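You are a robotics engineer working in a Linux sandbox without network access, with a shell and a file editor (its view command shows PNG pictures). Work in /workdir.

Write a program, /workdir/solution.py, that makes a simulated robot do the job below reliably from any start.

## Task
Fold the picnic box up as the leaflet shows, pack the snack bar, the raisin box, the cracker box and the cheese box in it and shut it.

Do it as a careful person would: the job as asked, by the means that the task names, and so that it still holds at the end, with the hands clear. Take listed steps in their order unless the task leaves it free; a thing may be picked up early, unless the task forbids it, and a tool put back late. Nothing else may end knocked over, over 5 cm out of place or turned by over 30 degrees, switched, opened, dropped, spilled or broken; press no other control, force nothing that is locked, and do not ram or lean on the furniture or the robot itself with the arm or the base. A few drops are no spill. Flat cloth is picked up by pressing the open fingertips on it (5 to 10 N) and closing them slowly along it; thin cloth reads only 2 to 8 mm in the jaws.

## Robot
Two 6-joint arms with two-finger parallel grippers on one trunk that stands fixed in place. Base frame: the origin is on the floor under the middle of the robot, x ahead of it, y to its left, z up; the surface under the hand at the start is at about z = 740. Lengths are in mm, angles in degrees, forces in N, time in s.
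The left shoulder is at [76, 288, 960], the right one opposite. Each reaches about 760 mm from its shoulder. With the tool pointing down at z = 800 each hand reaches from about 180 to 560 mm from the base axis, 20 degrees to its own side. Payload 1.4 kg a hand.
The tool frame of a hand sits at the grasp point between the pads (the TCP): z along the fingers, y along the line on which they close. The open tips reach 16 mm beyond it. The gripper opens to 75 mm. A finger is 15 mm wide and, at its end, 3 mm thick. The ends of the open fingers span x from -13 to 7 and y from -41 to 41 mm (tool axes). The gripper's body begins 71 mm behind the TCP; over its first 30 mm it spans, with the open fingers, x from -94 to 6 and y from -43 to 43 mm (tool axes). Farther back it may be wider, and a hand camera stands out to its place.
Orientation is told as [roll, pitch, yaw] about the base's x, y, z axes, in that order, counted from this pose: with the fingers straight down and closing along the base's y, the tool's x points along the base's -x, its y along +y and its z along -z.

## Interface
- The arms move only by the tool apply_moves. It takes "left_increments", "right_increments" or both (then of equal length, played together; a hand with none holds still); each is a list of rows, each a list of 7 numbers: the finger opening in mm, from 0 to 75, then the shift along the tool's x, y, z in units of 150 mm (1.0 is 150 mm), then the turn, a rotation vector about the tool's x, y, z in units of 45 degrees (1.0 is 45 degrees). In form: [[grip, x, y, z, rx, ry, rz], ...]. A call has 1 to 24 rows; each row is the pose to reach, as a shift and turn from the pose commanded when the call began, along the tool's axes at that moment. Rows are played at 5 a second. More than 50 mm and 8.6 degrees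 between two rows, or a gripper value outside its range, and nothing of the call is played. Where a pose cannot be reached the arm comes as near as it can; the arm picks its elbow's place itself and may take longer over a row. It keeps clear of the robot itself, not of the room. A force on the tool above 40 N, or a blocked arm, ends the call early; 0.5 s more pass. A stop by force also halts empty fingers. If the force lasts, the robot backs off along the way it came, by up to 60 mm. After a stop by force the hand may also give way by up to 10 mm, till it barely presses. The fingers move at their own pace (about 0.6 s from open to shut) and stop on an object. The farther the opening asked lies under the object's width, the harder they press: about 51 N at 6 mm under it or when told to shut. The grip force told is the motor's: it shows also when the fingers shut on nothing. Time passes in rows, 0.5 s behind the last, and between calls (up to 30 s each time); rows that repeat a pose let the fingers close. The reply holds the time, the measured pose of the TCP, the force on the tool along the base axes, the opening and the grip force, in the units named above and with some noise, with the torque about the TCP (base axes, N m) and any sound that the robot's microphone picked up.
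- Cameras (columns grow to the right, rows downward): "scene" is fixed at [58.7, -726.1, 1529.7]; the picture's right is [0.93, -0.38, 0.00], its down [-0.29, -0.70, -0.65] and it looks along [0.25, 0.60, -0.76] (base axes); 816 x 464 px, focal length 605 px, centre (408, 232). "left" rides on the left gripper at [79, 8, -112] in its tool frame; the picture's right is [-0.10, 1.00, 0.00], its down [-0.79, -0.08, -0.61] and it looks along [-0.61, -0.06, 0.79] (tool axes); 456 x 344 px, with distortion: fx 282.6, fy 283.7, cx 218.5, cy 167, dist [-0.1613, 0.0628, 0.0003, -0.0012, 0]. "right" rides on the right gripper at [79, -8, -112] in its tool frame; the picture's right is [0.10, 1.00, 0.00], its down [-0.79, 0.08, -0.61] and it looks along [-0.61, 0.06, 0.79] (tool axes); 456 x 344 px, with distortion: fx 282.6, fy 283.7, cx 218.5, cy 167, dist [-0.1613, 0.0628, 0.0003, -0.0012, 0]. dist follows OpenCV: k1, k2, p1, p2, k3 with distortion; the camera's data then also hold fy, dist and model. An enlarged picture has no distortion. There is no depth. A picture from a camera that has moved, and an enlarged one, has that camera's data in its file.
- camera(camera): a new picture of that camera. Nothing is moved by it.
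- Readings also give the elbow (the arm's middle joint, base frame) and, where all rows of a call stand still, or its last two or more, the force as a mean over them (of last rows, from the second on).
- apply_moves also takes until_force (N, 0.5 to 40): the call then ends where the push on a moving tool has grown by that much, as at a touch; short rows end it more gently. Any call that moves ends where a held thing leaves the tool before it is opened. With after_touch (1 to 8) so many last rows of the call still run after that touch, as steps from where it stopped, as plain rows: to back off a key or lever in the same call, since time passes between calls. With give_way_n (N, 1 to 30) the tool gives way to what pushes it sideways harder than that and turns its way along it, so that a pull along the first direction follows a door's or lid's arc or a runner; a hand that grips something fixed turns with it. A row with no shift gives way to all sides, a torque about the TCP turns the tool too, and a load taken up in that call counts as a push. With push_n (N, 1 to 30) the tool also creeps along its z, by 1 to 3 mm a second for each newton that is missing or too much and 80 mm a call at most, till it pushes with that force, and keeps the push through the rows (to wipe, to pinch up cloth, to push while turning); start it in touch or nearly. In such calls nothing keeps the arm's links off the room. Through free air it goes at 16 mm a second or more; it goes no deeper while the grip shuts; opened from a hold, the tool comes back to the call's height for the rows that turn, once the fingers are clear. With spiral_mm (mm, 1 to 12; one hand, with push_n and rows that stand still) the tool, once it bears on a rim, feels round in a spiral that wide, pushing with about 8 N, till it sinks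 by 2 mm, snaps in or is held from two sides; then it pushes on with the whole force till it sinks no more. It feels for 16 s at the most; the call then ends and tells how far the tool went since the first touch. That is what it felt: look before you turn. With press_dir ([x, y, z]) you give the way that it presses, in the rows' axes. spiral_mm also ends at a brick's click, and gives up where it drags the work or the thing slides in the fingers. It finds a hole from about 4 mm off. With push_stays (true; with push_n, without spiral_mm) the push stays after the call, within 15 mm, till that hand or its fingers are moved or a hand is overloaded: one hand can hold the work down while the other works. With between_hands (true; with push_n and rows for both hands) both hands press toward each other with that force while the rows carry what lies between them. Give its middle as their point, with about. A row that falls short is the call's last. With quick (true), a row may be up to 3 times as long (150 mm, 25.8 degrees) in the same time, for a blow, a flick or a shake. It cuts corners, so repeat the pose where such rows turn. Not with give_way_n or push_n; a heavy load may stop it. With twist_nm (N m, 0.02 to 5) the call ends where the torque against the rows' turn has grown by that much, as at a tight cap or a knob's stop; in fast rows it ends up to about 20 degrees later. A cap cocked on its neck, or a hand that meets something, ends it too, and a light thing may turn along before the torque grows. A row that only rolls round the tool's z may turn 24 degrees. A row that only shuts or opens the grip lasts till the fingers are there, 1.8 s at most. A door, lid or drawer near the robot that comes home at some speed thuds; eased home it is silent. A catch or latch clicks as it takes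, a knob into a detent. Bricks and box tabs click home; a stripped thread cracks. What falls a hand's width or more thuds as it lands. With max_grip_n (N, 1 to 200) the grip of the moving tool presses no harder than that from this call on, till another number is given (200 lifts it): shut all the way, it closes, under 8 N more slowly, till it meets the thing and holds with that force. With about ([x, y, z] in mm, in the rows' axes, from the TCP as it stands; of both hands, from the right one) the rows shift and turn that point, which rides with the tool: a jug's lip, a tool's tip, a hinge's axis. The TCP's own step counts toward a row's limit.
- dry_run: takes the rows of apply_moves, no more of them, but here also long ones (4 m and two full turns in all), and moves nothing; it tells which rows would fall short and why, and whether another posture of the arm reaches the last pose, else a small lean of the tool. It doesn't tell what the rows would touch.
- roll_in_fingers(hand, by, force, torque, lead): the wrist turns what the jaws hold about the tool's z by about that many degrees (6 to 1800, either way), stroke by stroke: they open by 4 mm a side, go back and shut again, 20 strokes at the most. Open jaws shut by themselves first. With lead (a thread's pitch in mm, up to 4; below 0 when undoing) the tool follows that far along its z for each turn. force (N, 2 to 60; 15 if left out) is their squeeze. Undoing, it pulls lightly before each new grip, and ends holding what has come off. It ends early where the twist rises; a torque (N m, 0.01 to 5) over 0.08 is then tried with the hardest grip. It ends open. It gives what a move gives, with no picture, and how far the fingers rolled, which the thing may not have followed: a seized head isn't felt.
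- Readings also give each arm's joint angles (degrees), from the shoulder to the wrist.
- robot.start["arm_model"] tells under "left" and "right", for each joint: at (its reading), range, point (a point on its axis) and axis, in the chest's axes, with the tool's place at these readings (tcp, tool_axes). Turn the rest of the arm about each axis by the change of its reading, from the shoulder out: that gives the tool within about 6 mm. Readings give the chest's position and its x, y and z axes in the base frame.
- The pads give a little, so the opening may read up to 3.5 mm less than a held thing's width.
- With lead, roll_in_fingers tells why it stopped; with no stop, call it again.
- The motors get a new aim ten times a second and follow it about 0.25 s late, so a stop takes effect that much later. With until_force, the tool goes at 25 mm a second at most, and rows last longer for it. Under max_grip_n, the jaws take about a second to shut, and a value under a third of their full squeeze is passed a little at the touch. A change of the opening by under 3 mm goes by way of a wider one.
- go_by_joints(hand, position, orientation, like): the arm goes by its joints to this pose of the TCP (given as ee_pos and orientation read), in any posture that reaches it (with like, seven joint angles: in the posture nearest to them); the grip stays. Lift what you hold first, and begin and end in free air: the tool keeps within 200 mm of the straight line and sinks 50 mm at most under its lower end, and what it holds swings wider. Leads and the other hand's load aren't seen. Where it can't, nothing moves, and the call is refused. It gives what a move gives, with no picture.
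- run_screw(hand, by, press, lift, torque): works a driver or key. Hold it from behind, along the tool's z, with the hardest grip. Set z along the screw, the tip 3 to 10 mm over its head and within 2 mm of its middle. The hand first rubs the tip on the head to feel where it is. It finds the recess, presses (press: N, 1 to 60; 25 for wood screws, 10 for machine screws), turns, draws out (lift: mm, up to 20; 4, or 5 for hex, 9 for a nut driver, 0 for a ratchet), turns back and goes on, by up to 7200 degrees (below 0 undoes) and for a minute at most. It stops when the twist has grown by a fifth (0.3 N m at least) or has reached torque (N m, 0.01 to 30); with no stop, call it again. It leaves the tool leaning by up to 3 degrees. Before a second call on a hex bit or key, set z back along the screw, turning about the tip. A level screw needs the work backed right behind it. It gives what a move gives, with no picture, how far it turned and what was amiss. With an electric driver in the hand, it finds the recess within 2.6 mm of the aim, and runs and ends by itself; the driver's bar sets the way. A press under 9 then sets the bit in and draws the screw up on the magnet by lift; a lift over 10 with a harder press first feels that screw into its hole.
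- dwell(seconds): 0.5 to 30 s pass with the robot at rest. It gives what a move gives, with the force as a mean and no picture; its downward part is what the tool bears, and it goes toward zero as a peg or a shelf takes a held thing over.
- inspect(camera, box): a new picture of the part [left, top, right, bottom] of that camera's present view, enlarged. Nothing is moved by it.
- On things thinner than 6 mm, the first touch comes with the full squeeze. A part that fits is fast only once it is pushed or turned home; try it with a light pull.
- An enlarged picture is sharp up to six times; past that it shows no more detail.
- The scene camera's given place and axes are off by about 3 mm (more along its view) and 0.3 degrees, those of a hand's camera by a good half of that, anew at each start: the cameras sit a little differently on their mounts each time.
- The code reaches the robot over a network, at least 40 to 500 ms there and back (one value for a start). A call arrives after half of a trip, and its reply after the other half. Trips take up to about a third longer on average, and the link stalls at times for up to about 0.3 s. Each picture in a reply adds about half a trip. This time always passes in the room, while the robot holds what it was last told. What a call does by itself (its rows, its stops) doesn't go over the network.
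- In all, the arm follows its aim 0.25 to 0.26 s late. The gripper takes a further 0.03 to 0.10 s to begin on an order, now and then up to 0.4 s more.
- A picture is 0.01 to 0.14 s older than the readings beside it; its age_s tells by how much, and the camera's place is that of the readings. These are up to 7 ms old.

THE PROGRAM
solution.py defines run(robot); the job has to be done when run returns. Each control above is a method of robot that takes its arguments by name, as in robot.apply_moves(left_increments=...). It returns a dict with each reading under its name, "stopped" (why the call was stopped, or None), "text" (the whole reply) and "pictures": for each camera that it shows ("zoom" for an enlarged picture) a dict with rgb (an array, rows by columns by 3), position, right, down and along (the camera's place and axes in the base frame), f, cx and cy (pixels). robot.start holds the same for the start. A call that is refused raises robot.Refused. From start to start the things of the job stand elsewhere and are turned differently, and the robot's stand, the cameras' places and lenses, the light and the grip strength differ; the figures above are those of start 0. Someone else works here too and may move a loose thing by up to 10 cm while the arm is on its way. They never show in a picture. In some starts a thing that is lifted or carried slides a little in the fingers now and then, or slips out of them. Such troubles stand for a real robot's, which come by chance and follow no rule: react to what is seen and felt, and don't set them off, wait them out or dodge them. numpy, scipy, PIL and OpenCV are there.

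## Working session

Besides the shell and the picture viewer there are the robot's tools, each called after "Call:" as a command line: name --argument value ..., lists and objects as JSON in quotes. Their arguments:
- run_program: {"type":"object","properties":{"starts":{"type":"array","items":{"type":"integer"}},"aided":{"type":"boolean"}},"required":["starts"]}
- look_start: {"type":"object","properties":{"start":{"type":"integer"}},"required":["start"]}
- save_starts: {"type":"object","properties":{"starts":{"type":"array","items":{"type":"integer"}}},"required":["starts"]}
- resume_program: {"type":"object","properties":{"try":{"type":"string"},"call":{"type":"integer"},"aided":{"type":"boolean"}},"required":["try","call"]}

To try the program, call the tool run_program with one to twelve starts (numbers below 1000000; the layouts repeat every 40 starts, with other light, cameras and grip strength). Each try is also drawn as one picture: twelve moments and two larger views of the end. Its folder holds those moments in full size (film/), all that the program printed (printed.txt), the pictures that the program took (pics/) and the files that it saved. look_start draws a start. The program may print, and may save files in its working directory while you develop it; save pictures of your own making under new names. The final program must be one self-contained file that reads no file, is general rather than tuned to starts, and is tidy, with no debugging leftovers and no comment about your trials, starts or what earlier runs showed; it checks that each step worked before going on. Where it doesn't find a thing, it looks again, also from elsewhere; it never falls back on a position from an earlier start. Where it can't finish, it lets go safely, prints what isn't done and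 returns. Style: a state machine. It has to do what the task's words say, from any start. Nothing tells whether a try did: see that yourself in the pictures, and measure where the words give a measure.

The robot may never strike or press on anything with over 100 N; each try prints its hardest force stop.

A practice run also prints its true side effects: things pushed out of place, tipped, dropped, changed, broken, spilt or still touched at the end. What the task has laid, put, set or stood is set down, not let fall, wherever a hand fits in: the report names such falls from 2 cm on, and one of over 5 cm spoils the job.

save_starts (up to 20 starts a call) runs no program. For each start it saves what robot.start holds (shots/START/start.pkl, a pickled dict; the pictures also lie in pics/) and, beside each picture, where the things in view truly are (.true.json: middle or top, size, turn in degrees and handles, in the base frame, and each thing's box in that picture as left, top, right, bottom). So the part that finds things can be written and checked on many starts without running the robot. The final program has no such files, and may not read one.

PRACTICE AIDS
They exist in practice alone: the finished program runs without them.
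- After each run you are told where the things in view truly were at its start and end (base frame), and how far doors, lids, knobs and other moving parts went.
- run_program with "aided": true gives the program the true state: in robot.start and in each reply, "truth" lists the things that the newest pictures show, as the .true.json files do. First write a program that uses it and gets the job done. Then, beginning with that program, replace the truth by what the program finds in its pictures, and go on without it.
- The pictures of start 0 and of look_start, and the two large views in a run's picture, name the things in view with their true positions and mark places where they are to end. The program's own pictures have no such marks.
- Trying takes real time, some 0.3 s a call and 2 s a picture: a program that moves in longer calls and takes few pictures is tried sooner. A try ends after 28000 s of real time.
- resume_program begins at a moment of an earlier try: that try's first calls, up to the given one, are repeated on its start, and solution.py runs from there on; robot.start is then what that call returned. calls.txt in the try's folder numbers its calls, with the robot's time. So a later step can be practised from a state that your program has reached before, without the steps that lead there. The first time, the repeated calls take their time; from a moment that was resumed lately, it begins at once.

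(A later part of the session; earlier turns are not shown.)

```bash
cd /workdir; sed -n 1,420p src/skills.py
```

```text
Rim = namedtuple("Rim", "hand v rest")
Stroke = namedtuple("Stroke", "start crease leans")
EAR_STROKES = {
    -1: [Stroke(-8, 144, ((0, 25, 0, 145), (40, 25, 3, 180), (90, 25, 12, 180)))],
    1: [Stroke(-26, 70, ((0, 60, 25, 180),)), Stroke(20, 150, ((0, 55, 28, 88), (60, 50, 26, 84), (150, 47, 28, 75)))],
}


def tool_axes(box, side, out, front=0.0, camera=180.0):
    """Tool axes for a hand whose wrist leans outward and toward the box's front by these angles.

    The camera lies toward the front at 180 degrees and outward at 90."""
    up = box.way(-np.tan(np.radians(front)), side * np.tan(np.radians(out)), 1)
    return axes(-up, box.way(cos(camera), side * sin(camera), 0))


def tip_at(point, R, grip=0.0, finger=None):
    """The pose that puts the fingers' end at a point; with a direction for finger, the end of the finger on that side."""
    across = 0.0 if finger is None else np.sign(R[:, 1] @ finger) * grip / 2
    return Pose(point - R @ vec(-1.5, across, 16), R, grip)


def tip_of(pose):
    return pose.p + pose.R @ vec(-1.5, 0, 16)


def shifted(pose, shift):
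    return pose._replace(p=pose.p + shift)


def drawn_back(pose, distance):
    return shifted(pose, -distance * pose.R[:, 2])


def pushing(pose, force=np.zeros(3)):
    return pose._replace(push=force)


def bulge(R, normal, height):
    """How far the shut fingers stand out beyond their tip along a normal, up to this height above the tip."""
    corners = np.array([(x, y, 0) for x in (5.5, -5.5) for y in (-3, 3)]) @ R.T
    edges = np.array([(x, y, -1) for x in (0, -1) for y in (-0.15, 0.15)]) @ R.T
    return (np.vstack([corners, corners + edges * height / edges[:, 2:]]) @ normal).max()


def wall_and_ear(hand, end):
    """The names of the back wall (end 1) or the front wall (end -1), and of its ear on this hand's side."""
    wall = "back" if end > 0 else "front"
    return wall, "%s %s ear" % (hand.name, wall)


def ear_axes(box, side, end, angle, fold):
    """For an ear of the back wall (end 1) or front wall (end -1): the ways up its hinge, out to its end, and of its folding."""
    radial, normal = box.way(end * cos(angle), 0, sin(angle)), box.way(-end * sin(angle), 0, cos(angle))
    outward = box.way(0, side, 0)
    return radial, cos(fold) * outward + sin(fold) * normal, cos(fold) * normal - sin(fold) * outward


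def overlook(snack, turn, lean, near):
    """The pose just short of a grasp, from which the hand's camera sees all of the snack."""
    return shifted(drawn_back(snack.grasp(turn, lean, max(0.0, near), 75), 26 + 0.45 * snack.width(turn + 90)), 26 * EZ)


def square(turn):
    return 90 * round(turn / 90)


def blend(x, table):
    """The row of a table for this value of its first column."""
    table = np.array(table, float)
    return [np.interp(x, table[:, 0], column) for column in table.T[1:]]


class Looking(Rig):
    """Finds the box and the snacks."""

    def view_pose(self, hand, x, y, out, front, camera, distance):
        """A pose from which the hand's camera looks at a point of the table."""
        R = tool_axes(Box(0, 0, 0), hand.side, out, front, camera)
        eye = vec(x, y, TABLE) - distance * R @ vec(-0.37, 0, 0.93)
        return Pose(eye - R @ hand.eye, R, 75.0)

    def lookout(self, hand):
        """A pose from which the hand's camera sees its side of the box."""
        poses = [self.view_pose(hand, self.box.x + u, self.box.y + hand.side * v, 15, front, 100, 300)
                 for u, v, front in ((-30, 110, 0), (-50, 130, 8), (-50, 150, 18), (-20, 200, 0))]
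        return max(poses, key=lambda pose: min(45, *self.room(hand, self.reach(hand, pose, 999), 75)[1:3] - (0, 10)))

    def measure(self, views, *folds):
        """Bring the box's pose and these folds up to date from pictures; an ear that is folded in shows no outline to be fitted."""
        box = search_folds(views, fit_box(views, self.box)[0], folds) if folds else self.box
        box, count = fit_box(views, box, [name for name in folds if box.folds[name] != EAR_IN])
        self.note("measure", count, folds, views=views, box=box)
        require(count >= 20 and misfit(views, box) < 0.15, "the box is not as it should be")
        self.box = box

    def glance(self, hand, *folds):
        """Look at the box from one side, while the other hand holds it."""
        self.travel({hand: self.lookout(hand)})
        self.measure([self.look(hand)], *folds)

    def locate(self, *folds, guesses=(), views=()):
        """Look for the box from both sides. Guesses are other angles that its folds may have."""
        self.travel({hand: self.lookout(hand) for hand in self.hands})
        views = [self.look(hand) for hand in self.hands] + list(views)
        boxes = [self.box] + [self.box.folded(dict(zip(folds, angles))) for angles in guesses]
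        boxes = [search_folds(views, search_box(views, box, 130, 36), folds) for box in boxes]
        self.box = max(boxes, key=lambda box: sum(agreement(view, box) for view in views))
        self.measure(views, *folds)

    def learn_errors(self):
        """Look at the flat blank from several postures, and learn the errors of both arms and all cameras from it."""
        scene = self.look(None, False)
        sightings = [(None, None, scene, place_camera(scene, self.box, vec(15, 15, 15, 2, 2, 2)))]
        for view in ((0, 90, 12, 0, 90, 330), (-60, 130, 20, 25, 110, 275), (10, 160, 5, 0, 140, 290),
                     (110, 130, 20, 0, 180, 260), (70, 110, 42, 0, 180, 295), (150, 120, 15, 30, 170, 280)):
            goals = {}
            for hand in self.hands:
                for away in (0, 40, -40, 80, -80, 120, 160, 200, 240):
                    pose = self.view_pose(hand, self.box.x + view[0] + away, self.box.y + hand.side * view[1], *view[2:])
                    q = self.reach(hand, pose, 8)
                    if q is not None and (self.room(hand, q, 75)[[0, 2, 5]] > (75, 50, 28)).all():
                        goals[hand] = pose
                        break
            if goals:
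                self.travel(goals)
                self.wait(0.5)
            for hand in goals:
                seen = self.look(hand, False)
                sightings.append((hand, hand.reading_of(seen), seen, place_camera(seen, self.box, vec(15, 15, 15, 5, 5, 5))))
        sightings = [(*sighting[:3], *sighting[3]) for sighting in sightings if sighting[3]]
        require(len(sightings) >= 8, "the blank is not seen well enough")
        self.box, self.scene_error, errors = calibrate(sightings, self.hands, self.box)
        good = Counter(sighting[0] for sighting, error in zip(sightings, errors) if error < 5)
        self.note("calibrated", len(sightings), errors)
        require(all(good[hand] >= 4 for hand in self.hands), "the pictures of the blank disagree")

    def find_snacks(self):
        """Look over both sides of the table, from more and more places, till the place of every snack is known."""
        views = []
        for k, view in enumerate(((490, 250, 5, 8, 90, 470), (490, 440, -12, 8, 90, 450), (600, 200, 0, 10, 180, 400),
                                  (330, 330, 0, -12, 180, 380), (480, 120, 25, 10, 90, 470))):
            missing = [name for name in SNACKS if name not in self.snacks]
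            if not missing:
                return
            self.travel({hand: self.view_pose(hand, view[0], hand.side * view[1], *view[2:]) for hand in self.hands})
            views += [self.look(hand) for hand in self.hands + [None] * (k == 2)]
            if k:
                found = {name: find_snack(views, name, self.box) for name in missing}
                self.note("scan", k, found=found, views=views)
                self.snacks.update({name: snack for name, snack in found.items() if snack})
        for name in SNACKS:
            require(name in self.snacks, "the %s is not to be seen" % name)


class Carrying(Looking):
    """Picks the snacks up and sets them down."""

    carried = None

    def ease(self, hand, pose):
        """The least of the margins that the arm has in this pose, in mm or degrees; below zero it won't do."""
        q = self.reach(hand, pose, 2)
        if q is None:
            return -99
        balls, room = hand.balls(q, pose.grip), self.room(hand, q, pose.grip)
        body, fingers = balls[6:33], balls[33:]
        return min((body[:, 2] - body[:, 3]).min() - TABLE - 12, card_gaps(body, self.box).min() - 10, card_gaps(fingers, self.box).min() + 12,
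                   room[2] - 42, room[4] - 1, np.minimum(q - hand.arm.lo, hand.arm.hi - q).min() - 2, room[5] / 5)

    def choose_grasp(self, snack, goals, turns, leans, shares):
        """How well a snack can be taken to one of these goals, and the hand, the grasp and the goal that suit best."""
        hand = self.hands[int(snack.y < 0)]
        grasps = [(abs(turn - square(turn)) / 4 + snack.width(turn) / 15 + leans.index(lean) / 2 + 12 * abs(share),
                   turn, lean, share * snack.width(turn + 90)) for turn in turns for lean in leans for share in shares if snack.width(turn) < 58]
        best = (-60, hand, None, None)
        del self.snacks[snack.name]
        for cost, turn, lean, near in sorted(grasps):
            if 20 - cost <= best[0]:
                break
            take = min(12, self.ease(hand, snack.grasp(turn, lean, near, 32)), self.ease(hand, overlook(snack, turn, lean, near)) + 3) - cost
            for rank, goal in enumerate(goals):
                if take + 8 - rank / 10 <= best[0]:
                    break
                score = take + min(8, self.ease(hand, goal.grasp(square(turn), lean, near, 10))) - rank / 10
                if score > best[0]:
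                    best = (score, hand, (turn, lean, near), goal)
        self.snacks[snack.name] = snack
        return best

    def pick(self, hand, snack, grasp):
        """Take a last close look at a snack and lift it."""
        name, self.worker = snack.name, hand
        require(grasp, "the %s is out of reach" % name)
        self.travel({hand: overlook(snack, *grasp)})
        self.true_up(hand)
        del self.snacks[name]
        view = self.look(hand)
        seen = find_snack([view], name, self.box, snack)
        self.note("close", found={name: seen}, views=[view])
        require(seen, "the %s is gone" % name)
        seen.yaw = snack.yaw + (seen.yaw - snack.yaw + 90) % 180 - 90
        if np.hypot(seen.x - snack.x, seen.y - snack.y) > 18 or abs(seen.yaw - snack.yaw) > 20 or seen.size[2] != snack.size[2]:
            self.snacks[name] = seen
            raise Trouble("the %s is not where it was" % name)
        pose = seen.grasp(*grasp, 32)
        self.move({hand: [shifted(drawn_back(pose, 36), 16 * EZ), drawn_back(pose, 20), pose]}, 11)
        self.set_grip(hand, 0, max_grip_n=6 if name == "snack bar" else 14)
        held = seen.put(seen.x, seen.y, seen.yaw + grasp[0] - square(grasp[0]), seen.level)
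        self.carried, hand.load = (held, grasp), np.c_[(held.balls()[:, :3] - pose.p) @ pose.R, held.balls()[:, 3]]
        self.move({hand: [shifted(pose._replace(grip=0), 26 * EZ)]}, 13)
        self.note("picked", name, grasp, self.opening(hand))
        require(-4.5 < self.opening(hand) - seen.width(grasp[0]) < 4, "the %s is not well in the fingers" % name)

    def place(self, hand, goal, height):
        """Come over the goal at this height, and set the carried snack down on it."""
        turn, lean, near = self.carried[1]
        pose = goal.grasp(square(turn), lean, near, 12)
        shut = pose._replace(grip=0)
        self.travel({hand: shifted(shut, height * EZ)})
        self.true_up(hand)
        self.move({hand: [shifted(shut, z * EZ) for z in (10, 4, -1)]}, 14)
        self.note("placed", self.opening(hand))
        require(self.opening(hand) > 12, "the %s has slipped from the fingers" % goal.name)
        self.set_grip(hand, pose.grip, max_grip_n=200)
        self.carried, hand.load, self.snacks[goal.name] = None, hand.load[:0], goal
        self.move({hand: [shifted(pose, (height + 30) * EZ)]}, 16)

    def put_back(self, hand):
        """Set the carried snack down where it was taken, if it is still in the fingers."""
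        with suppress(Trouble):
            if self.opening(hand) > 12:
                self.move({hand: [shifted(hand.pose(), 30 * EZ)]}, 15)
                self.place(hand, self.carried[0], 26)
        self.carried, hand.load = None, hand.load[:0]

    def park(self, snack):
        """Move a snack to the side of the table, and turn it so that it can be packed from there."""
        side = np.sign(snack.y)
        spots = [snack.put(x, side * 460, side * yaw + flip) for x in (500, 385, 440, 540, 570, 355, 600, 325)
                 for yaw in (15, -15, 45, -40) for flip in (0, 180)]
        others = [other.balls() for other in self.snacks.values() if other is not snack]
        spots = [spot for spot in spots if all(gap(spot.balls(), balls) > 36 for balls in others)]
        turns = [turn + skew for turn in (0, 90, 180, 270) for skew in (0, 20, -20)]
        score, hand, grasp, goal = self.choose_grasp(snack, spots, turns, (20, 35, 0, 47, -15, -28), (0, 0.25, -0.25))
        self.note("park", snack.name, score, grasp, goal and vec(goal.x, goal.y, goal.yaw))
        self.pick(hand, snack, grasp)
        self.place(hand, goal, 26)
        goal.parked = snack.parked + 1

    def stow(self, snack, u, v, turn, leans):
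        """Set a snack down in the box at this place and turn, with one of these leans of the wrist."""
        def slot(yaw):
            return snack.put(*self.box.at(u, v, 0)[:2], yaw, TABLE + BOARD)

        slots = [slot(self.box.yaw + turn + flip) for flip in (0, 180)]
        score, hand, grasp, goal = self.choose_grasp(snack, slots, (0, 180, 20, -20, 160, 200), leans, (0.15 * (turn == 0),))
        self.note("pack", snack.name, score, grasp)
        if score < 3 and snack.parked < 2:
            self.park(snack)
            return
        watcher, yaw = self.other(hand), self.box.yaw
        self.travel({watcher: self.view_pose(watcher, self.box.x - 20, self.box.y + watcher.side * 130, 30, 0, 100, 330)})
        self.pick(hand, snack, grasp)
        self.measure([self.look(watcher)])
        goal = slot(goal.yaw + self.box.yaw - yaw)
        self.place(hand, goal, 80)
        goal.packed = True


class Folding(Carrying):
    """Holds, moves and folds the box."""

    rim = None

    # ---- holding and sliding

    def hold_pose(self, hand, place, z, box=None):
        """The fingertips over the card; a place is u, v, the opening, and the wrist's lean outward and to the front."""
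        u, v, grip, out, front = place
        box = box or self.box
        R = tool_axes(box, hand.side, out, front, 90)
        return tip_at(box.at(u, hand.side * v, BOARD + z + abs(R[2, 1]) * grip / 2), R, grip)

    def fits(self, hand, pose, box=None):
        """Whether the arm can take this pose, with its wrist clear of the box."""
        q = self.reach(hand, pose)
        return q is not None and self.room(hand, q, pose.grip)[2] > 50 and card_gaps(hand.balls(q)[6:20], box or self.box).min() > 22

    def hold(self, hand, place, beside, force=23.0):
        """Press the box to the table with the fingertips, while the other hand goes to a pose beside it."""
        while place[4] > -10 and not self.fits(hand, self.hold_pose(hand, place, 0)):
            place = (*place[:4], place[4] - 5)
        self.travel({hand: self.hold_pose(hand, place, 14), self.other(hand): beside})
        self.true_up(hand)
        pose = self.hold_pose(hand, place, -1)
        self.move({hand: [pose, pushing(pose, -0.6 * force * EZ)]}, 4)
        self.move({hand: [pushing(pose, -np.clip(1.6 * force - self.force(hand)[2], 0, 1.4 * force) * EZ)]})

    def let_go(self, *hands):
        poses = {hand: pushing(hand.pose()) for hand in hands}
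        self.move({hand: [pose, shifted(pose, 18 * EZ)] for hand, pose in poses.items()}, 9)

    def touch(self, hand, pose):
        """Set the fingers on the table, which is where they should be in this pose, and learn their true height from it."""
        self.move({hand: [shifted(pose, -2 * EZ), pushing(shifted(pose, -2 * EZ), -9 * EZ)]}, 4)
        off = (self.force(hand)[2] - 9) / 2.5 - 2
        hand.errors[8] -= off
        hand.goal = shifted(hand.pose(), -off * EZ)
        self.note("touch", off)

    def slide(self, goal, places, near):
        """Slide the blank toward a pose (x, y, yaw), with a fingertip of each hand pressed on one of these places (u, v, lean)."""
        def pose(hand, place, k, z):
            return self.hold_pose(hand, (*place[:2], 0, 10, place[2]), z, self.box.toward(goal, k))

        for slack in (1, 1, 1.3, 1.6, 2):
            if self.box.is_at(goal, near * slack):
                return
            chosen = {hand: next((p for p in places if all(self.fits(hand, pose(hand, p, k, 0), self.box.toward(goal, k)) for k in (0, 1))), None)
                      for hand in self.hands}
            require(all(chosen.values()), "the box is out of reach")
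            self.travel({hand: pose(hand, p, 0, 14) for hand, p in chosen.items()})
            self.move({hand: [pose(hand, p, 0, -1), pushing(pose(hand, p, 0, -1), -10 * EZ)] for hand, p in chosen.items()}, 4)
            ways = {hand: pose(hand, p, 1, 0).p - pose(hand, p, 0, 0).p for hand, p in chosen.items()}
            paths, longest = {}, max(np.linalg.norm(way) for way in ways.values())
            for hand, way in ways.items():
                pull = 11 * way / (np.linalg.norm(way) + 5)
                press = np.clip(13 + 7 * np.linalg.norm(way) / longest - 0.7 * self.force(hand)[2], 2, 14)
                sink = 1 + 0.65 * max(hand.give(pull)[2], 0)
                paths[hand] = [pushing(pose(hand, chosen[hand], k, -sink), pull - press * EZ) for k in np.linspace(0, 1, 5)]
                self.note("pull", hand.name, way, press, sink, self.force(hand)[2])
            self.move(paths, 7)
            self.note("slid", self.force(self.hands[0]), self.force(self.hands[1]))
            self.let_go(*self.hands)
            self.box = self.box.toward(goal, 1)
            self.locate()

    def rim_pose(self, hand, angle, grip=0.0, lift=0.0, down=0.0):
        """The fingers astride the top of the front wall, with that wall at this angle."""
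        radial, outward = self.box.way(-cos(angle), 0, sin(angle)), self.box.way(0, hand.side, 0)
        R = axes(-cos(28) * radial - sin(28) * outward, outward)
        return pushing(tip_at(self.box.at(-66.5, hand.side * 58, BOARD / 2 + lift) + 38 * radial, R, grip), -down * EZ)

    def take_rim(self, hand, beside):
        """Hold the box by its front wall, while the other hand goes to a pose beside it."""
        if self.rim and self.rim.hand is hand:
            self.travel({self.other(hand): beside})
            return
        self.leave_rim()
        rest = self.box.folds["front"]
        pose = self.rim_pose(hand, rest, 36)
        self.travel({hand: drawn_back(pose, 48), self.other(hand): beside})
        self.true_up(hand)
        self.move({hand: [pose]}, 12)
        self.set_grip(hand, 0)
        require(self.holds(hand), "the front wall is not in the fingers")
        self.rim = Rim(hand, self.box.local(self.felt_tip(hand))[1], rest)
        self.box.folds["front"] = max(84, rest)
        self.move({hand: [self.rim_pose(hand, self.box.folds["front"], down=10)]})
        self.note("rim", self.opening(hand))

    def follow_rim(self):
        """Bring the box's pose up to date from the hand that holds its front wall."""
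        hand = self.rim.hand
        require(self.holds(hand), "the front wall has slipped from the fingers")
        across, u = self.felt_pose(hand).R[:, 1], self.box.local(tip_of(self.rim_pose(hand, self.box.folds["front"])))[0]
        across = across * np.sign(across @ self.box.way(1, 0, 0))
        self.box.yaw = np.degrees(np.arctan2(across[1], across[0]))
        self.box.x, self.box.y = (self.felt_tip(hand) - self.box.way(u, self.rim.v, 0))[:2]
        self.note("follow", vec(self.box.x, self.box.y, self.box.yaw))

    def leave_rim(self):
        if self.rim:
            (hand, _, rest), self.rim = self.rim, None
            self.box.folds["front"] = rest
            self.move({hand: [self.rim_pose(hand, rest)]})
            self.set_grip(hand, 30)
            self.move({hand: [drawn_back(self.rim_pose(hand, rest, 30), 48)]})

    def centre(self, near=32):
        """Carry the box by its front wall to where both hands can work on it, if it is not there."""
        if not self.box.is_at(WORKPLACE, near):
            hand = self.hands[int(self.box.y < 0)]
            self.take_rim(hand, self.rest_pose(self.other(hand)))
            start, path = self.box, []
            for share, lift in ((0, 6), (0.5, 6), (1, 6), (1, 0)):
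                self.box = start.toward(WORKPLACE, share)
                path.append(self.rim_pose(hand, self.rim.rest, lift=lift))
            self.move({hand: path}, 10, 3)
            self.leave_rim()
            self.locate("front")

    # ---- the back and front walls, which are turned by their ears

    def edge_pose(self, hand, end, lift, clear=0.0, z=0.0, push=0.0, down=0.0):
        """One finger pad beside the free edge of a back ear (end 1) or front ear (end -1) that is lifted by so much."""
        point = self.box.at(end * 91, hand.side * (105 + np.sqrt(62.2 ** 2 - lift ** 2) + clear), lift + z + 0.3)
        pose = tip_at(point, tool_axes(self.box, hand.side, 4), 66.0, self.box.way(0, hand.side, 0))
        return pushing(pose, self.box.way(0, -hand.side * push, -lift / 62.2 * push - down))

    def ear_height(self, hand, end):
        """How high an ear's free edge is over the table."""
        return self.box.on(wall_and_ear(hand, end)[1], end * 105, hand.side * 167)[0][2] - TABLE - BOARD / 2

    def pry(self, hand, end, place):
        """Hold the blank down at a place, and lift an ear's edge by the friction of one finger pad till it stays off the table."""
        def at(*args):
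            return self.edge_pose(hand, end, *args)

        ear = wall_and_ear(hand, end)[1]
        self.hold(self.other(hand), place, at(0, 18, 35 + self.ear_height(hand, end)))
        self.measure([self.look(hand)])
        for _ in range(4):
            if self.ear_height(hand, end) > 13:
                return
            self.move({hand: [at(0, 18, 30), at(0, 8, 7)]}, 10)
            self.true_up(hand)
```

```bash
cd /workdir; sed -n 420,750p src/skills.py
```

```text
            self.true_up(hand)
            self.touch(hand, at(0, 8))
            self.move({hand: [at(0, 8, 0, 0, 4), at(0, 0, 0, 7, 5), at(0, 0, 0, 7, 5), at(0, 0, 0, 10, 14), at(0, 0, 0, 10, 14)]}, 3)
            self.note("pry in")
            self.move({hand: [at(0, 0, 0, 10, down) for down in (11, 8, 5, 2)] + [at(z, 0, 0, 10) for z in np.linspace(2.5, 48, 19)]})
            self.note("pry top")
            self.move({hand: [at(48), at(48, 20), at(42, 28)]}, 9)
            self.box.folds[ear] = 18
            self.measure([self.look(hand)], ear)
        require(self.ear_height(hand, end) > 13, "the %s does not come off the table" % ear)

    def twist_pose(self, hand, end, angle, fold, lift=0.0, box=None):
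        """The fingers on an ear of the back wall (end 1) or the front wall (end -1), with wall and ear at these angles."""
        box = box or self.box
        slant, radius, out = (28, 38, 39) if end > 0 else (35, 42, 35)
        radial, along, _ = ear_axes(box, hand.side, end, angle, fold)
        R = axes(-cos(slant) * along - sin(slant) * radial, -end * radial)
        return tip_at(box.at(end * 66.5, hand.side * 105, BOARD / 2 + lift) + radius * radial + out * along, R)

    def pinch_ear(self, hand, end):
        """Get one finger under an ear that stands off the table, and take the ear between the pads."""
        angle, fold = (self.box.folds[name] for name in wall_and_ear(hand, end))
        handy = np.interp(angle, (0, 40, 84), (55, 46, 5) if end > 0 else (42, 36, 1))
        self.twisted = (angle, handy if angle < FLAT else np.clip(handy, fold - 15, fold + 15), 0)
        pose, edge = self.twist_pose(hand, end, *self.twisted), self.ear_height(hand, end)
        tip, low = self.box.local(tip_of(pose)), edge - min(19, 0.55 * edge)

        def lower_finger(out, z, grip):
            return tip_at(self.box.at(tip[0], tip[1] + hand.side * out, z), pose.R, grip, -EZ)

        if angle < FLAT:
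            path = [lower_finger(62, low + 18, 70), lower_finger(56, low, 70), lower_finger(20, low - 1, 70),
                    lower_finger(10, low + 6, 45), lower_finger(3, tip[2] - 3, 16), pose._replace(grip=8)]
        else:
            path = [drawn_back(pose._replace(grip=60), distance) for distance in (60, 45, 0)]
        self.travel({hand: path[0]})
        self.move({hand: path[1:2]}, 8)
        self.true_up(hand)
        self.move({hand: path[2:]}, 8)
        self.set_grip(hand, 0)
        self.note("pinched", self.opening(hand))
        require(self.holds(hand), "the ear is not in the fingers")

    def twist(self, hand, end, stops, push=0.0):
        """Turn a wall by its ear through stops: the wall's angle, the ear's angle, the box's lift and, if it is to move, its pose."""
        path, last = [], np.r_[self.twisted, self.box.x, self.box.y, self.box.yaw]
        for stop in stops:
            stop = np.r_[stop, last[len(stop):]]
            for row in np.linspace(last, stop, int(abs(stop[0] - last[0]) / 9) + 2)[1:]:
                box = self.box.toward(row[3:], 1)
                path.append(pushing(self.twist_pose(hand, end, *row[:3], box), push * box.way(-end * sin(row[0]), 0, cos(row[0]))))
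            last = stop
        self.box, self.twisted = box.folded(dict(zip(wall_and_ear(hand, end), last))), last[:3]
        self.move({hand: path}, 12, 5)
        self.note("twist", last[0], self.opening(hand), self.reading[hand.name + "_wrist_torque"])
        require(self.holds(hand), "the ear has slipped from the fingers")

    def thumb_pose(self, hand, angle, clear=0.0, force=0.0):
        """The shut fingers on the outside of the back wall, which is folded far over."""
        radial, normal = self.box.way(cos(angle), 0, sin(angle)), self.box.way(sin(angle), 0, -cos(angle))
        point = self.box.at(66.5, hand.side * 50, BOARD / 2) + 50 * radial + (4 + clear) * normal
        return pushing(tip_at(point, tool_axes(self.box, hand.side, 25, 0, 90)), -force * unit(normal + EZ))

    def thumb_back_wall(self, hand, thumb):
        """While one hand holds the back wall far over by its ear, press the crease with the other, so that the wall stays up."""
        self.travel({thumb: self.thumb_pose(thumb, 148, 22)})
        self.move({thumb: [self.thumb_pose(thumb, 148), self.thumb_pose(thumb, 152, 0, 10)]}, 7)
        self.move({thumb: [self.thumb_pose(thumb, 156, 0, 18)], hand: [self.twist_pose(hand, 1, 158, -42)]})
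        self.wait(5)
        self.note("creased")
        self.move({thumb: [self.thumb_pose(thumb, 150), self.thumb_pose(thumb, 148, 30)], hand: [self.twist_pose(hand, 1, 148, -38)] * 2}, 10)
        self.travel({thumb: self.rest_pose(thumb)})

    def leave_ear(self, hand):
        clear = drawn_back(hand.pose()._replace(grip=30), 45)
        self.set_grip(hand, 30)
        self.move({hand: [clear, shifted(clear, 30 * EZ)]})

    # ---- the ears and the side walls

    def ear_pose(self, hand, end, leans, angle, force=0.0, clear=0.0):
        """The shut fingers behind an ear of the upright back wall (end 1) or front wall (end -1), with that ear at this angle."""
        R = tool_axes(self.box, hand.side, *blend(angle, leans))
        radial, along, normal = ear_axes(self.box, hand.side, end, self.box.folds[wall_and_ear(hand, end)[0]], angle)
        point = self.box.at(end * 66.5, hand.side * 105, BOARD / 2) + 36 * radial + 43 * along
        return pushing(tip_at(point - (bulge(R, normal, 13 if end > 0 and angle >= 0 else 19) + 1.5 + clear) * normal, R), force * normal)

    def sweep_ear(self, hand, end, start, crease, leans):
        """Sweep an ear from one angle to another, from where it springs back a good part of the way."""
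        def behind(*args):
            return self.ear_pose(hand, end, leans, *args)

        self.take_rim(self.other(hand), shifted(behind(start, 0, 10), self.box.way(0, hand.side * 50, 25)))
        self.move({hand: [behind(start, 0, 10), behind(start)]}, 14)
        self.move({hand: [behind(a, np.clip(a / 8, 0, 3)) for a in range(start + 8, crease - 39, 8)]})
        self.follow_rim()
        self.move({hand: [behind(a, 3) for a in np.linspace(crease - 35, crease, 6)]})
        self.wait(3)
        self.note("creased")
        self.box.folds[wall_and_ear(hand, end)[1]] = min(EAR_IN, 0.58 * crease)
        path = [behind(share * crease) for share in (0.85, 0.7, 0.57, 0.46)]
        self.move({hand: path + [shifted(path[-1], self.box.way(0, hand.side * 48, 32))]})

    def rise_pose(self, hand, angle, radius=None, clear=0.0):
        """The shut fingers under a side wall that stands at this angle."""
        radius = radius or np.interp(angle, (20, 50), (116, 108))
        normal = self.box.way(0, -hand.side * sin(angle), cos(angle))
        point = self.box.at(-28, hand.side * (108.2 + radius * cos(angle)), BOARD / 2 + radius * sin(angle)) - (4.5 + clear) * normal
        pose = tip_at(point, tool_axes(self.box, hand.side, *blend(angle, ((18, 50, 0, 180), (42, 46, 18, 198)))))
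        return pushing(pose, (not clear) * np.clip(angle / 10 - 1, 0, 2) * normal)

    def scoop_side(self, hand):
        """Lift the box by its front wall, get the fingers under the flat side wall, and crease that wall upward."""
        holder = self.other(hand)
        angle, lift = (84, 30) if hand.side < 0 else (88, 24)
        self.take_rim(holder, shifted(self.rise_pose(hand, 4, 155), 25 * EZ))
        self.measure([self.look(hand)])
        self.move({hand: [self.rise_pose(hand, 4, 150)], holder: [self.rim_pose(holder, angle, lift=lift)]}, 8)
        self.move({hand: [self.rise_pose(hand, 4.5, 120), self.rise_pose(hand, 12, 120)]}, 10)
        self.move({hand: [self.rise_pose(hand, a, 120) for a in (13, 14, 15)],
                   holder: [self.rim_pose(holder, angle, lift=6), self.rim_pose(holder, angle), self.rim_pose(holder, angle, down=10)]}, 6)
        self.note("under")
        self.follow_rim()
        self.move({hand: [self.rise_pose(hand, 16)], holder: [self.rim_pose(holder, angle, down=10)]})
        self.move({hand: [self.rise_pose(hand, a) for a in range(18, 91, 6)]})
        self.note("upright")
        self.move({hand: [self.rise_pose(hand, a) for a in (75, 60, 45)] + [self.rise_pose(hand, 42, 145, 15)]})
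        self.box.folds[hand.name + " outer"] = 43
        self.follow_rim()

    def nudge_back_wall(self, hand):
        """Tip the back wall forward by the lid's wing: while it leans back, its ear is too high for a side wall to roll over."""
        path = []
        for angle in (70, 80, 90, 100, 85, 74):
            point, face = self.box.folded({"back": angle}).on("lid", 205, hand.side * 125, -8)
            up, outward, inside = face[:, 0], hand.side * face[:, 1], face[:, 2]
            path.append(tip_at(point, axes(-cos(25) * outward - sin(25) * up - 0.15 * inside, -up)))
        self.take_rim(self.other(hand), drawn_back(path[0], 55))
        self.move({hand: path[:4]}, 14)
        self.note("nudged")
        self.move({hand: path[4:] + [drawn_back(path[-1], 55)]}, 14)
        self.box.folds["back"] = 89

    def roll_pose(self, hand, angle):
        """One finger on the inner wall, which is rolled over by this angle, the other outside the outer wall.

        It first presses close to the wall's top, so that the outer crease takes most of the fold and later drives the tabs in."""
        radius, top, lean, force = blend(angle, ((0, 42, 0, 45, 2.5), (30, 34, 27, 45, 4), (60, 24, 54, 45, 6), (90, 16, 82, 42, 9), (112, 16, 98, 36, 10),
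                                                 (126, 31, 98, 22, 6), (140, 45, 98, 8, 3), (155, 52, 95, 2, 1), (166, 52, 82, 0, 0), (180, 52, 72, 0, 0)))
        way, normal = vec(-sin(angle), cos(angle)), vec(-cos(angle), -sin(angle))
        inner = vec(108.2 - 6.9 * sin(top), 64.6 + 6.9 * cos(top)) + radius * way - np.interp(angle, (0, 90), (4.5, 1.5)) * normal
        grip = (110.5 - inner[0]) / cos(lean) if angle >= 105 else np.interp(angle, (5, 40, 105), (0, 55, 33))
        pose = tip_at(self.box.at(-28, hand.side * inner[0], inner[1]), tool_axes(self.box, hand.side, lean, 17), grip, self.box.way(0, -hand.side, 0))
        return pushing(pose, force * self.box.way(0, hand.side * normal[0], normal[1]))

    def cradle_pose(self, hand, angle, clear=0.0):
        """One finger under the outer wall, which stands at this angle, the other over the inner wall, which is already bent over."""
        normal = self.box.way(0, -hand.side * sin(angle), cos(angle))
        point = self.box.at(-28, hand.side * (108.2 + 45 * cos(angle)), BOARD / 2 + 45 * sin(angle)) - (3 + clear) * normal
        return tip_at(point, tool_axes(self.box, hand.side, np.interp(angle, (50, 90), (60, 45)), 17), 75, -normal)

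    def roll_wall(self, hand):
        """Push a creased side wall upright, and roll its inner part over the ears."""
        holder, (outer, top, inner) = self.other(hand), (self.box.folds[hand.name + name] for name in (" outer", " top", " inner"))
        bent = top + inner > 50
        behind = self.cradle_pose if bent else self.rise_pose
        self.take_rim(holder, drawn_back(behind(hand, outer, clear=14), 40))
        self.move({hand: [behind(hand, outer, clear=14)] + [behind(hand, a) for a in np.linspace(outer, 90, 9)]})
        self.follow_rim()
        self.box.folds["front"] = 88
        self.move({hand: [behind(hand, 90)], holder: [self.rim_pose(holder, 88, down=12)]})
        self.note("upright")
        self.move({hand: [self.roll_pose(hand, a) for a in range(102 if bent else 6, 115, 6)]})
        self.wait(2)
        self.note("held")
        self.move({hand: [self.roll_pose(hand, a) for a in range(120, 157, 6)]})
        self.tab(hand)

    def seat_tabs(self, hand):
        """Squeeze the rolled wall shut, and ease the grip so that its tabs sink into their slots; gives the wall's place across the box."""
        home, self.clicks = self.roll_pose(hand, 180)._replace(grip=0), 0
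        self.move({hand: [pushing(self.roll_pose(hand, a), 3 * EZ)._replace(grip=0) for a in (162, 171, 180)] + [shifted(home, 3 * EZ)] * 4})
        middle = self.box.local(self.felt_tip(hand))[1]
        home = tip_at(self.box.at(-28, middle, 15), rot(self.box.way(hand.side, 0, 0), 1.5) @ self.felt_pose(hand).R)
        self.note("squeezed", middle)
        for opening in (8.5, 7.3, 9.2):
            self.tab(hand)
            eased = [pushing(shifted(home, (3 - 8 * share) * EZ), self.box.way(0, 1.5 * hand.side, -share * (78 - 8 * opening)))._replace(grip=opening)
                     for share in np.linspace(0, 1, 10)]
            self.move({hand: eased + [eased[-1]] * 3 + [eased[4], eased[1]]})
            self.tab(hand)
            if not self.clicks:
                self.move({hand: [home._replace(grip=13), shifted(home, 4 * EZ)._replace(grip=13)] + [shifted(home, 3 * EZ)] * 4})
            if self.clicks:
                break
        self.move({hand: [home._replace(grip=18), shifted(home, 66 * EZ)._replace(grip=18)]}, 16, 8)
        require(self.clicks, "the tabs do not click")
        return middle

    def press_top(self, hand, middle):
        """Press on the top of a rolled wall, so that its tabs go all the way home."""
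        top = tip_at(self.box.at(-17, middle - 3 * hand.side, 67), tool_axes(self.box, hand.side, 0, 17), 4)
        self.take_rim(self.other(hand), shifted(top, 12 * EZ))
        self.true_up(hand)
        self.move({hand: [top, pushing(top, self.box.way(0, -hand.side, -24))]}, 5)
        self.tab(hand)
        self.move({hand: [top, shifted(top, 30 * EZ)]}, 14)

    # ---- the lid

    def tuck_pose(self, hand, lid, tuck, grip=0.0, down=0.0):
        """The fingers astride the end of the tuck flap, with the lid and the flap at these angles."""
        point, R = self.box.folded({"lid": lid, "tuck": tuck}).on("tuck", 293, hand.side * 62)
        radial, outward = R[:, 0], hand.side * R[:, 1]
        return pushing(tip_at(point, axes(-cos(55) * radial - sin(55) * outward, outward), grip), -down * EZ)

    def take_tuck(self, hand, beside):
        """Hold the open lid by its tuck flap, while the other hand goes to a pose beside it."""
        astride = self.tuck_pose(hand, self.box.folds["lid"], self.box.folds["tuck"], 64)
        self.travel({hand: drawn_back(astride, 50), self.other(hand): beside})
        self.move({hand: [astride]}, 14)
        self.set_grip(hand, 0)
        self.note("tuck held", self.opening(hand))
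        require(self.holds(hand), "the tuck flap is not in the fingers")
        self.box.folds.update({"lid": 0, "tuck": 0})
        self.move({hand: [self.tuck_pose(hand, 0, 0, down=6)]})

    def leave_tuck(self, hand, tuck):
        self.box.folds["tuck"] = tuck
        self.move({hand: [self.tuck_pose(hand, 0, tuck)]})
        self.set_grip(hand, 40)
        self.move({hand: [drawn_back(self.tuck_pose(hand, 0, tuck, 40), 55)]})

    def wing_pose(self, hand, angle, clear=0.0):
        """One finger on the outside of a wing that is folded by this angle, the other behind the lid."""
        hinge, R = self.box.on("lid", 211, hand.side * 96.5)
        up, outward, inside = R[:, 0], hand.side * R[:, 1], R[:, 2]
        normal = cos(angle) * inside - sin(angle) * outward
        point = hinge + 42 * (cos(angle) * outward + sin(angle) * inside) - (1.5 + 3 * max(cos(angle), 0) + 2 * sin(angle) + clear) * normal
        grip = (point - hinge) @ inside + np.interp(angle, (90, 125), (6, 1.5)) if angle > 90 else 48
        pose = tip_at(point, axes(-cos(25) * outward - sin(25) * up, -up), grip, inside)
        return pushing(pose, np.interp(angle, (0, 20, 100, 140), (0, 3, 3, 0)) * normal)

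    def fold_wing(self, hand):
        """Sweep a wing in and squeeze it against the lid, so that it stays in."""
        self.take_tuck(self.other(hand), drawn_back(self.wing_pose(hand, 0, 22), 45))
        self.move({hand: [self.wing_pose(hand, 0, 22)]})
        self.move({hand: [self.wing_pose(hand, a) for a in range(0, 161, 8)]})
        self.wait(3)
        self.note("creased")
        last = pushing(self.wing_pose(hand, 80))
        self.move({hand: [self.wing_pose(hand, a) for a in (140, 120, 100)] + [last, drawn_back(last, 45)]})
        self.box.folds[hand.name + " wing"] = 90
        self.leave_tuck(self.other(hand), 0)

    def face_pose(self, hand, panel, radius, lid=0.0, tuck=0.0, force=0.0, clear=0.0, drag=0.0):
        """The shut fingers on the outside of a panel at this distance from its crease, with lid and tuck flap at these angles."""
        hinge, way = PANELS[panel][1:3]
        point, face = self.box.folded({"lid": lid, "tuck": tuck}).on(panel, *(hinge + radius * way)[:2], 0)
        lean = {"back": (45, -14), "front": (30, 41), "tuck": blend(lid + tuck, ((50, 36, 12), (110, 31, 15), (170, 26, 28)))}[panel]
        R = tool_axes(self.box, hand.side, *lean, 90)
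        corners = np.array([(x, y, 0) for x in (5.5, -5.5) for y in (-2.5, 2.5)]) @ R.T
        pose = tip_at(point - corners[(corners @ face[:, 2]).argmax()] - clear * face[:, 2], R)
        return pushing(pose, force * face[:, 2] + drag * face[:, 0])

    def crease_lid(self, hand):
        """Push the lid down by its tuck flap, so that it stays half shut."""
        def on_tuck(*args):
            return self.face_pose(hand, "tuck", *args)

        self.travel({hand: on_tuck(18, 0, 51, 0, 25)})
        self.move({hand: [on_tuck(18, 0, 51), on_tuck(18, 5, 58, 4)]}, 8)
        self.move({hand: [on_tuck(18, a, 58, np.interp(a, (10, 50), (4, 2)), 0, np.interp(a, (30, 60), (0, 1))) for a in (10, 20, 30, 40, 50, 56, 62)]}, 12)
        self.wait(2)
        self.note("lowering")
        self.move({hand: [on_tuck(18, 50, 55), on_tuck(18, 38, 53), on_tuck(25, 32, 51, 0, 15)]}, 14)
        self.box.folds.update({"lid": 35, "tuck": 51})

    def corner_axes(self, hand, lid, slope):
        """Tool axes for open fingers whose line falls by this slope from the lid toward its tuck flap, and the way they point."""
        inward, outward = self.box.way(sin(lid + slope - 90), 0, -cos(lid + slope - 90)), self.box.way(0, hand.side, 0)
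        return axes(cos(26) * inward - sin(26) * outward, outward), inward

    def corner_pose(self, hand, lid, tuck, radius, force=0.0, drag=0.0, clear=0.0):
        """One finger on the tuck flap at this distance from its crease, the other over the lid."""
        point, face = self.box.folded({"lid": lid, "tuck": tuck}).on("tuck", 259 + radius, 0, 0)
        R, inward = self.corner_axes(hand, lid, 53)
        return pushing(tip_at(point - (2.4 + clear) * inward, R, 46, self.box.way(-1, 0, 0)), force * face[:, 2] + drag * face[:, 0])

    def press_pose(self, hand, lid, slope, grip, force):
        """One finger on the lid, the other beyond its edge."""
        point, face = self.box.folded({"lid": lid}).on("lid", 224, 0, 0)
        R, inward = self.corner_axes(hand, lid, slope)
        return pushing(tip_at(point - 2.4 * inward, R, grip, self.box.way(1, 0, 0)), force * face[:, 2])

    def shift_box(self, u):
        self.box.x, self.box.y = self.box.at(u, 0, 0)[:2]

    def back_up(self, hand, stop):
        """Set one hand behind the box as a stop, and feel with the other where the front wall is."""
        self.travel({stop: self.face_pose(stop, "back", 46, clear=25), hand: self.face_pose(hand, "front", 52, clear=14)})
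        self.box.folds["back"] = 90
        self.move({stop: [self.face_pose(stop, "back", 46), self.face_pose(stop, "back", 46, force=2)],
                   hand: [self.face_pose(hand, "front", 52, clear=5), self.face_pose(hand, "front", 52, force=4)]}, 5)
        self.note("felt")
        self.shift_box((self.felt_tip(hand) - tip_of(hand.pose())) @ self.box.way(1, 0, 0))

    def tuck_in(self, hand, stop):
        """Lead the tuck flap in behind the front wall while the lid comes down, and press the lid shut."""
        backed, extra = self.box.local(self.felt_tip(stop))[0], np.zeros(3)
        way_up = [self.face_pose(hand, "front", 60, clear=22), tip_at(self.box.at(-108, 0, 195), self.face_pose(hand, "tuck", 0, 90, 60).R)]
        self.move({hand: way_up + [self.corner_pose(hand, 35, 51, 40, clear=22)]}, 25)
        self.true_up(hand)
        course = ((0, 35, 51, 40, 0, 0), (1, 47, 60, 40, 1.5, 0), (2, 54, 75, 38, 3.5, -0.6), (3, 56, 92, 37, 5, 0), (4, 58, 104, 38, 5, 1.5),
                  (5, 60, 110, 39, 5, 2), (6, 65, 110, 39, 5, 2.5), (7, 71, 104, 38, 4, 2.5))
        for k in range(len(course)):
            path = [self.corner_pose(hand, *blend(k - part, course)) for part in (0.67, 0.33, 0)]
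            self.move({hand: [pushing(pose, pose.push + extra) for pose in path],
                       stop: [pushing(stop.pose(), self.box.way(-max(1.5, pose.push @ self.box.way(1, 0, 0)), 0, 0)) for pose in path]}, 10)
            self.shift_box(self.box.local(self.felt_tip(stop))[0] - backed)
            off = self.box.local(self.felt_tip(hand)) - self.box.local(tip_of(self.corner_pose(hand, *course[k][1:])))
            extra = np.clip(extra - self.box.way(*(off * vec(0.3, 0.1, 0.3))), -4, 4)
            self.note("tuck", k, off, extra, self.box.x)
        self.move({hand: [self.press_pose(hand, *row) for row in ((72, 40, 54, 3), (76, 15, 60, 4), (82, 3, 60, 5))], stop: [pushing(stop.pose())] * 3}, 12)
        self.note("free")
        self.move({hand: [self.press_pose(hand, 92, -3, 60, 12)]}, 6)
        self.wait(6)
        self.note("shut")
        last = self.press_pose(hand, 90, -3, 60, 0)
        self.move({hand: [shifted(last, z * EZ) for z in (0, 10, 110)], stop: [self.face_pose(stop, "back", 46, clear=clear) for clear in (0, 5, 15)]}, 12)
        self.box.folds.update({"lid": 90, "tuck": 90})
```

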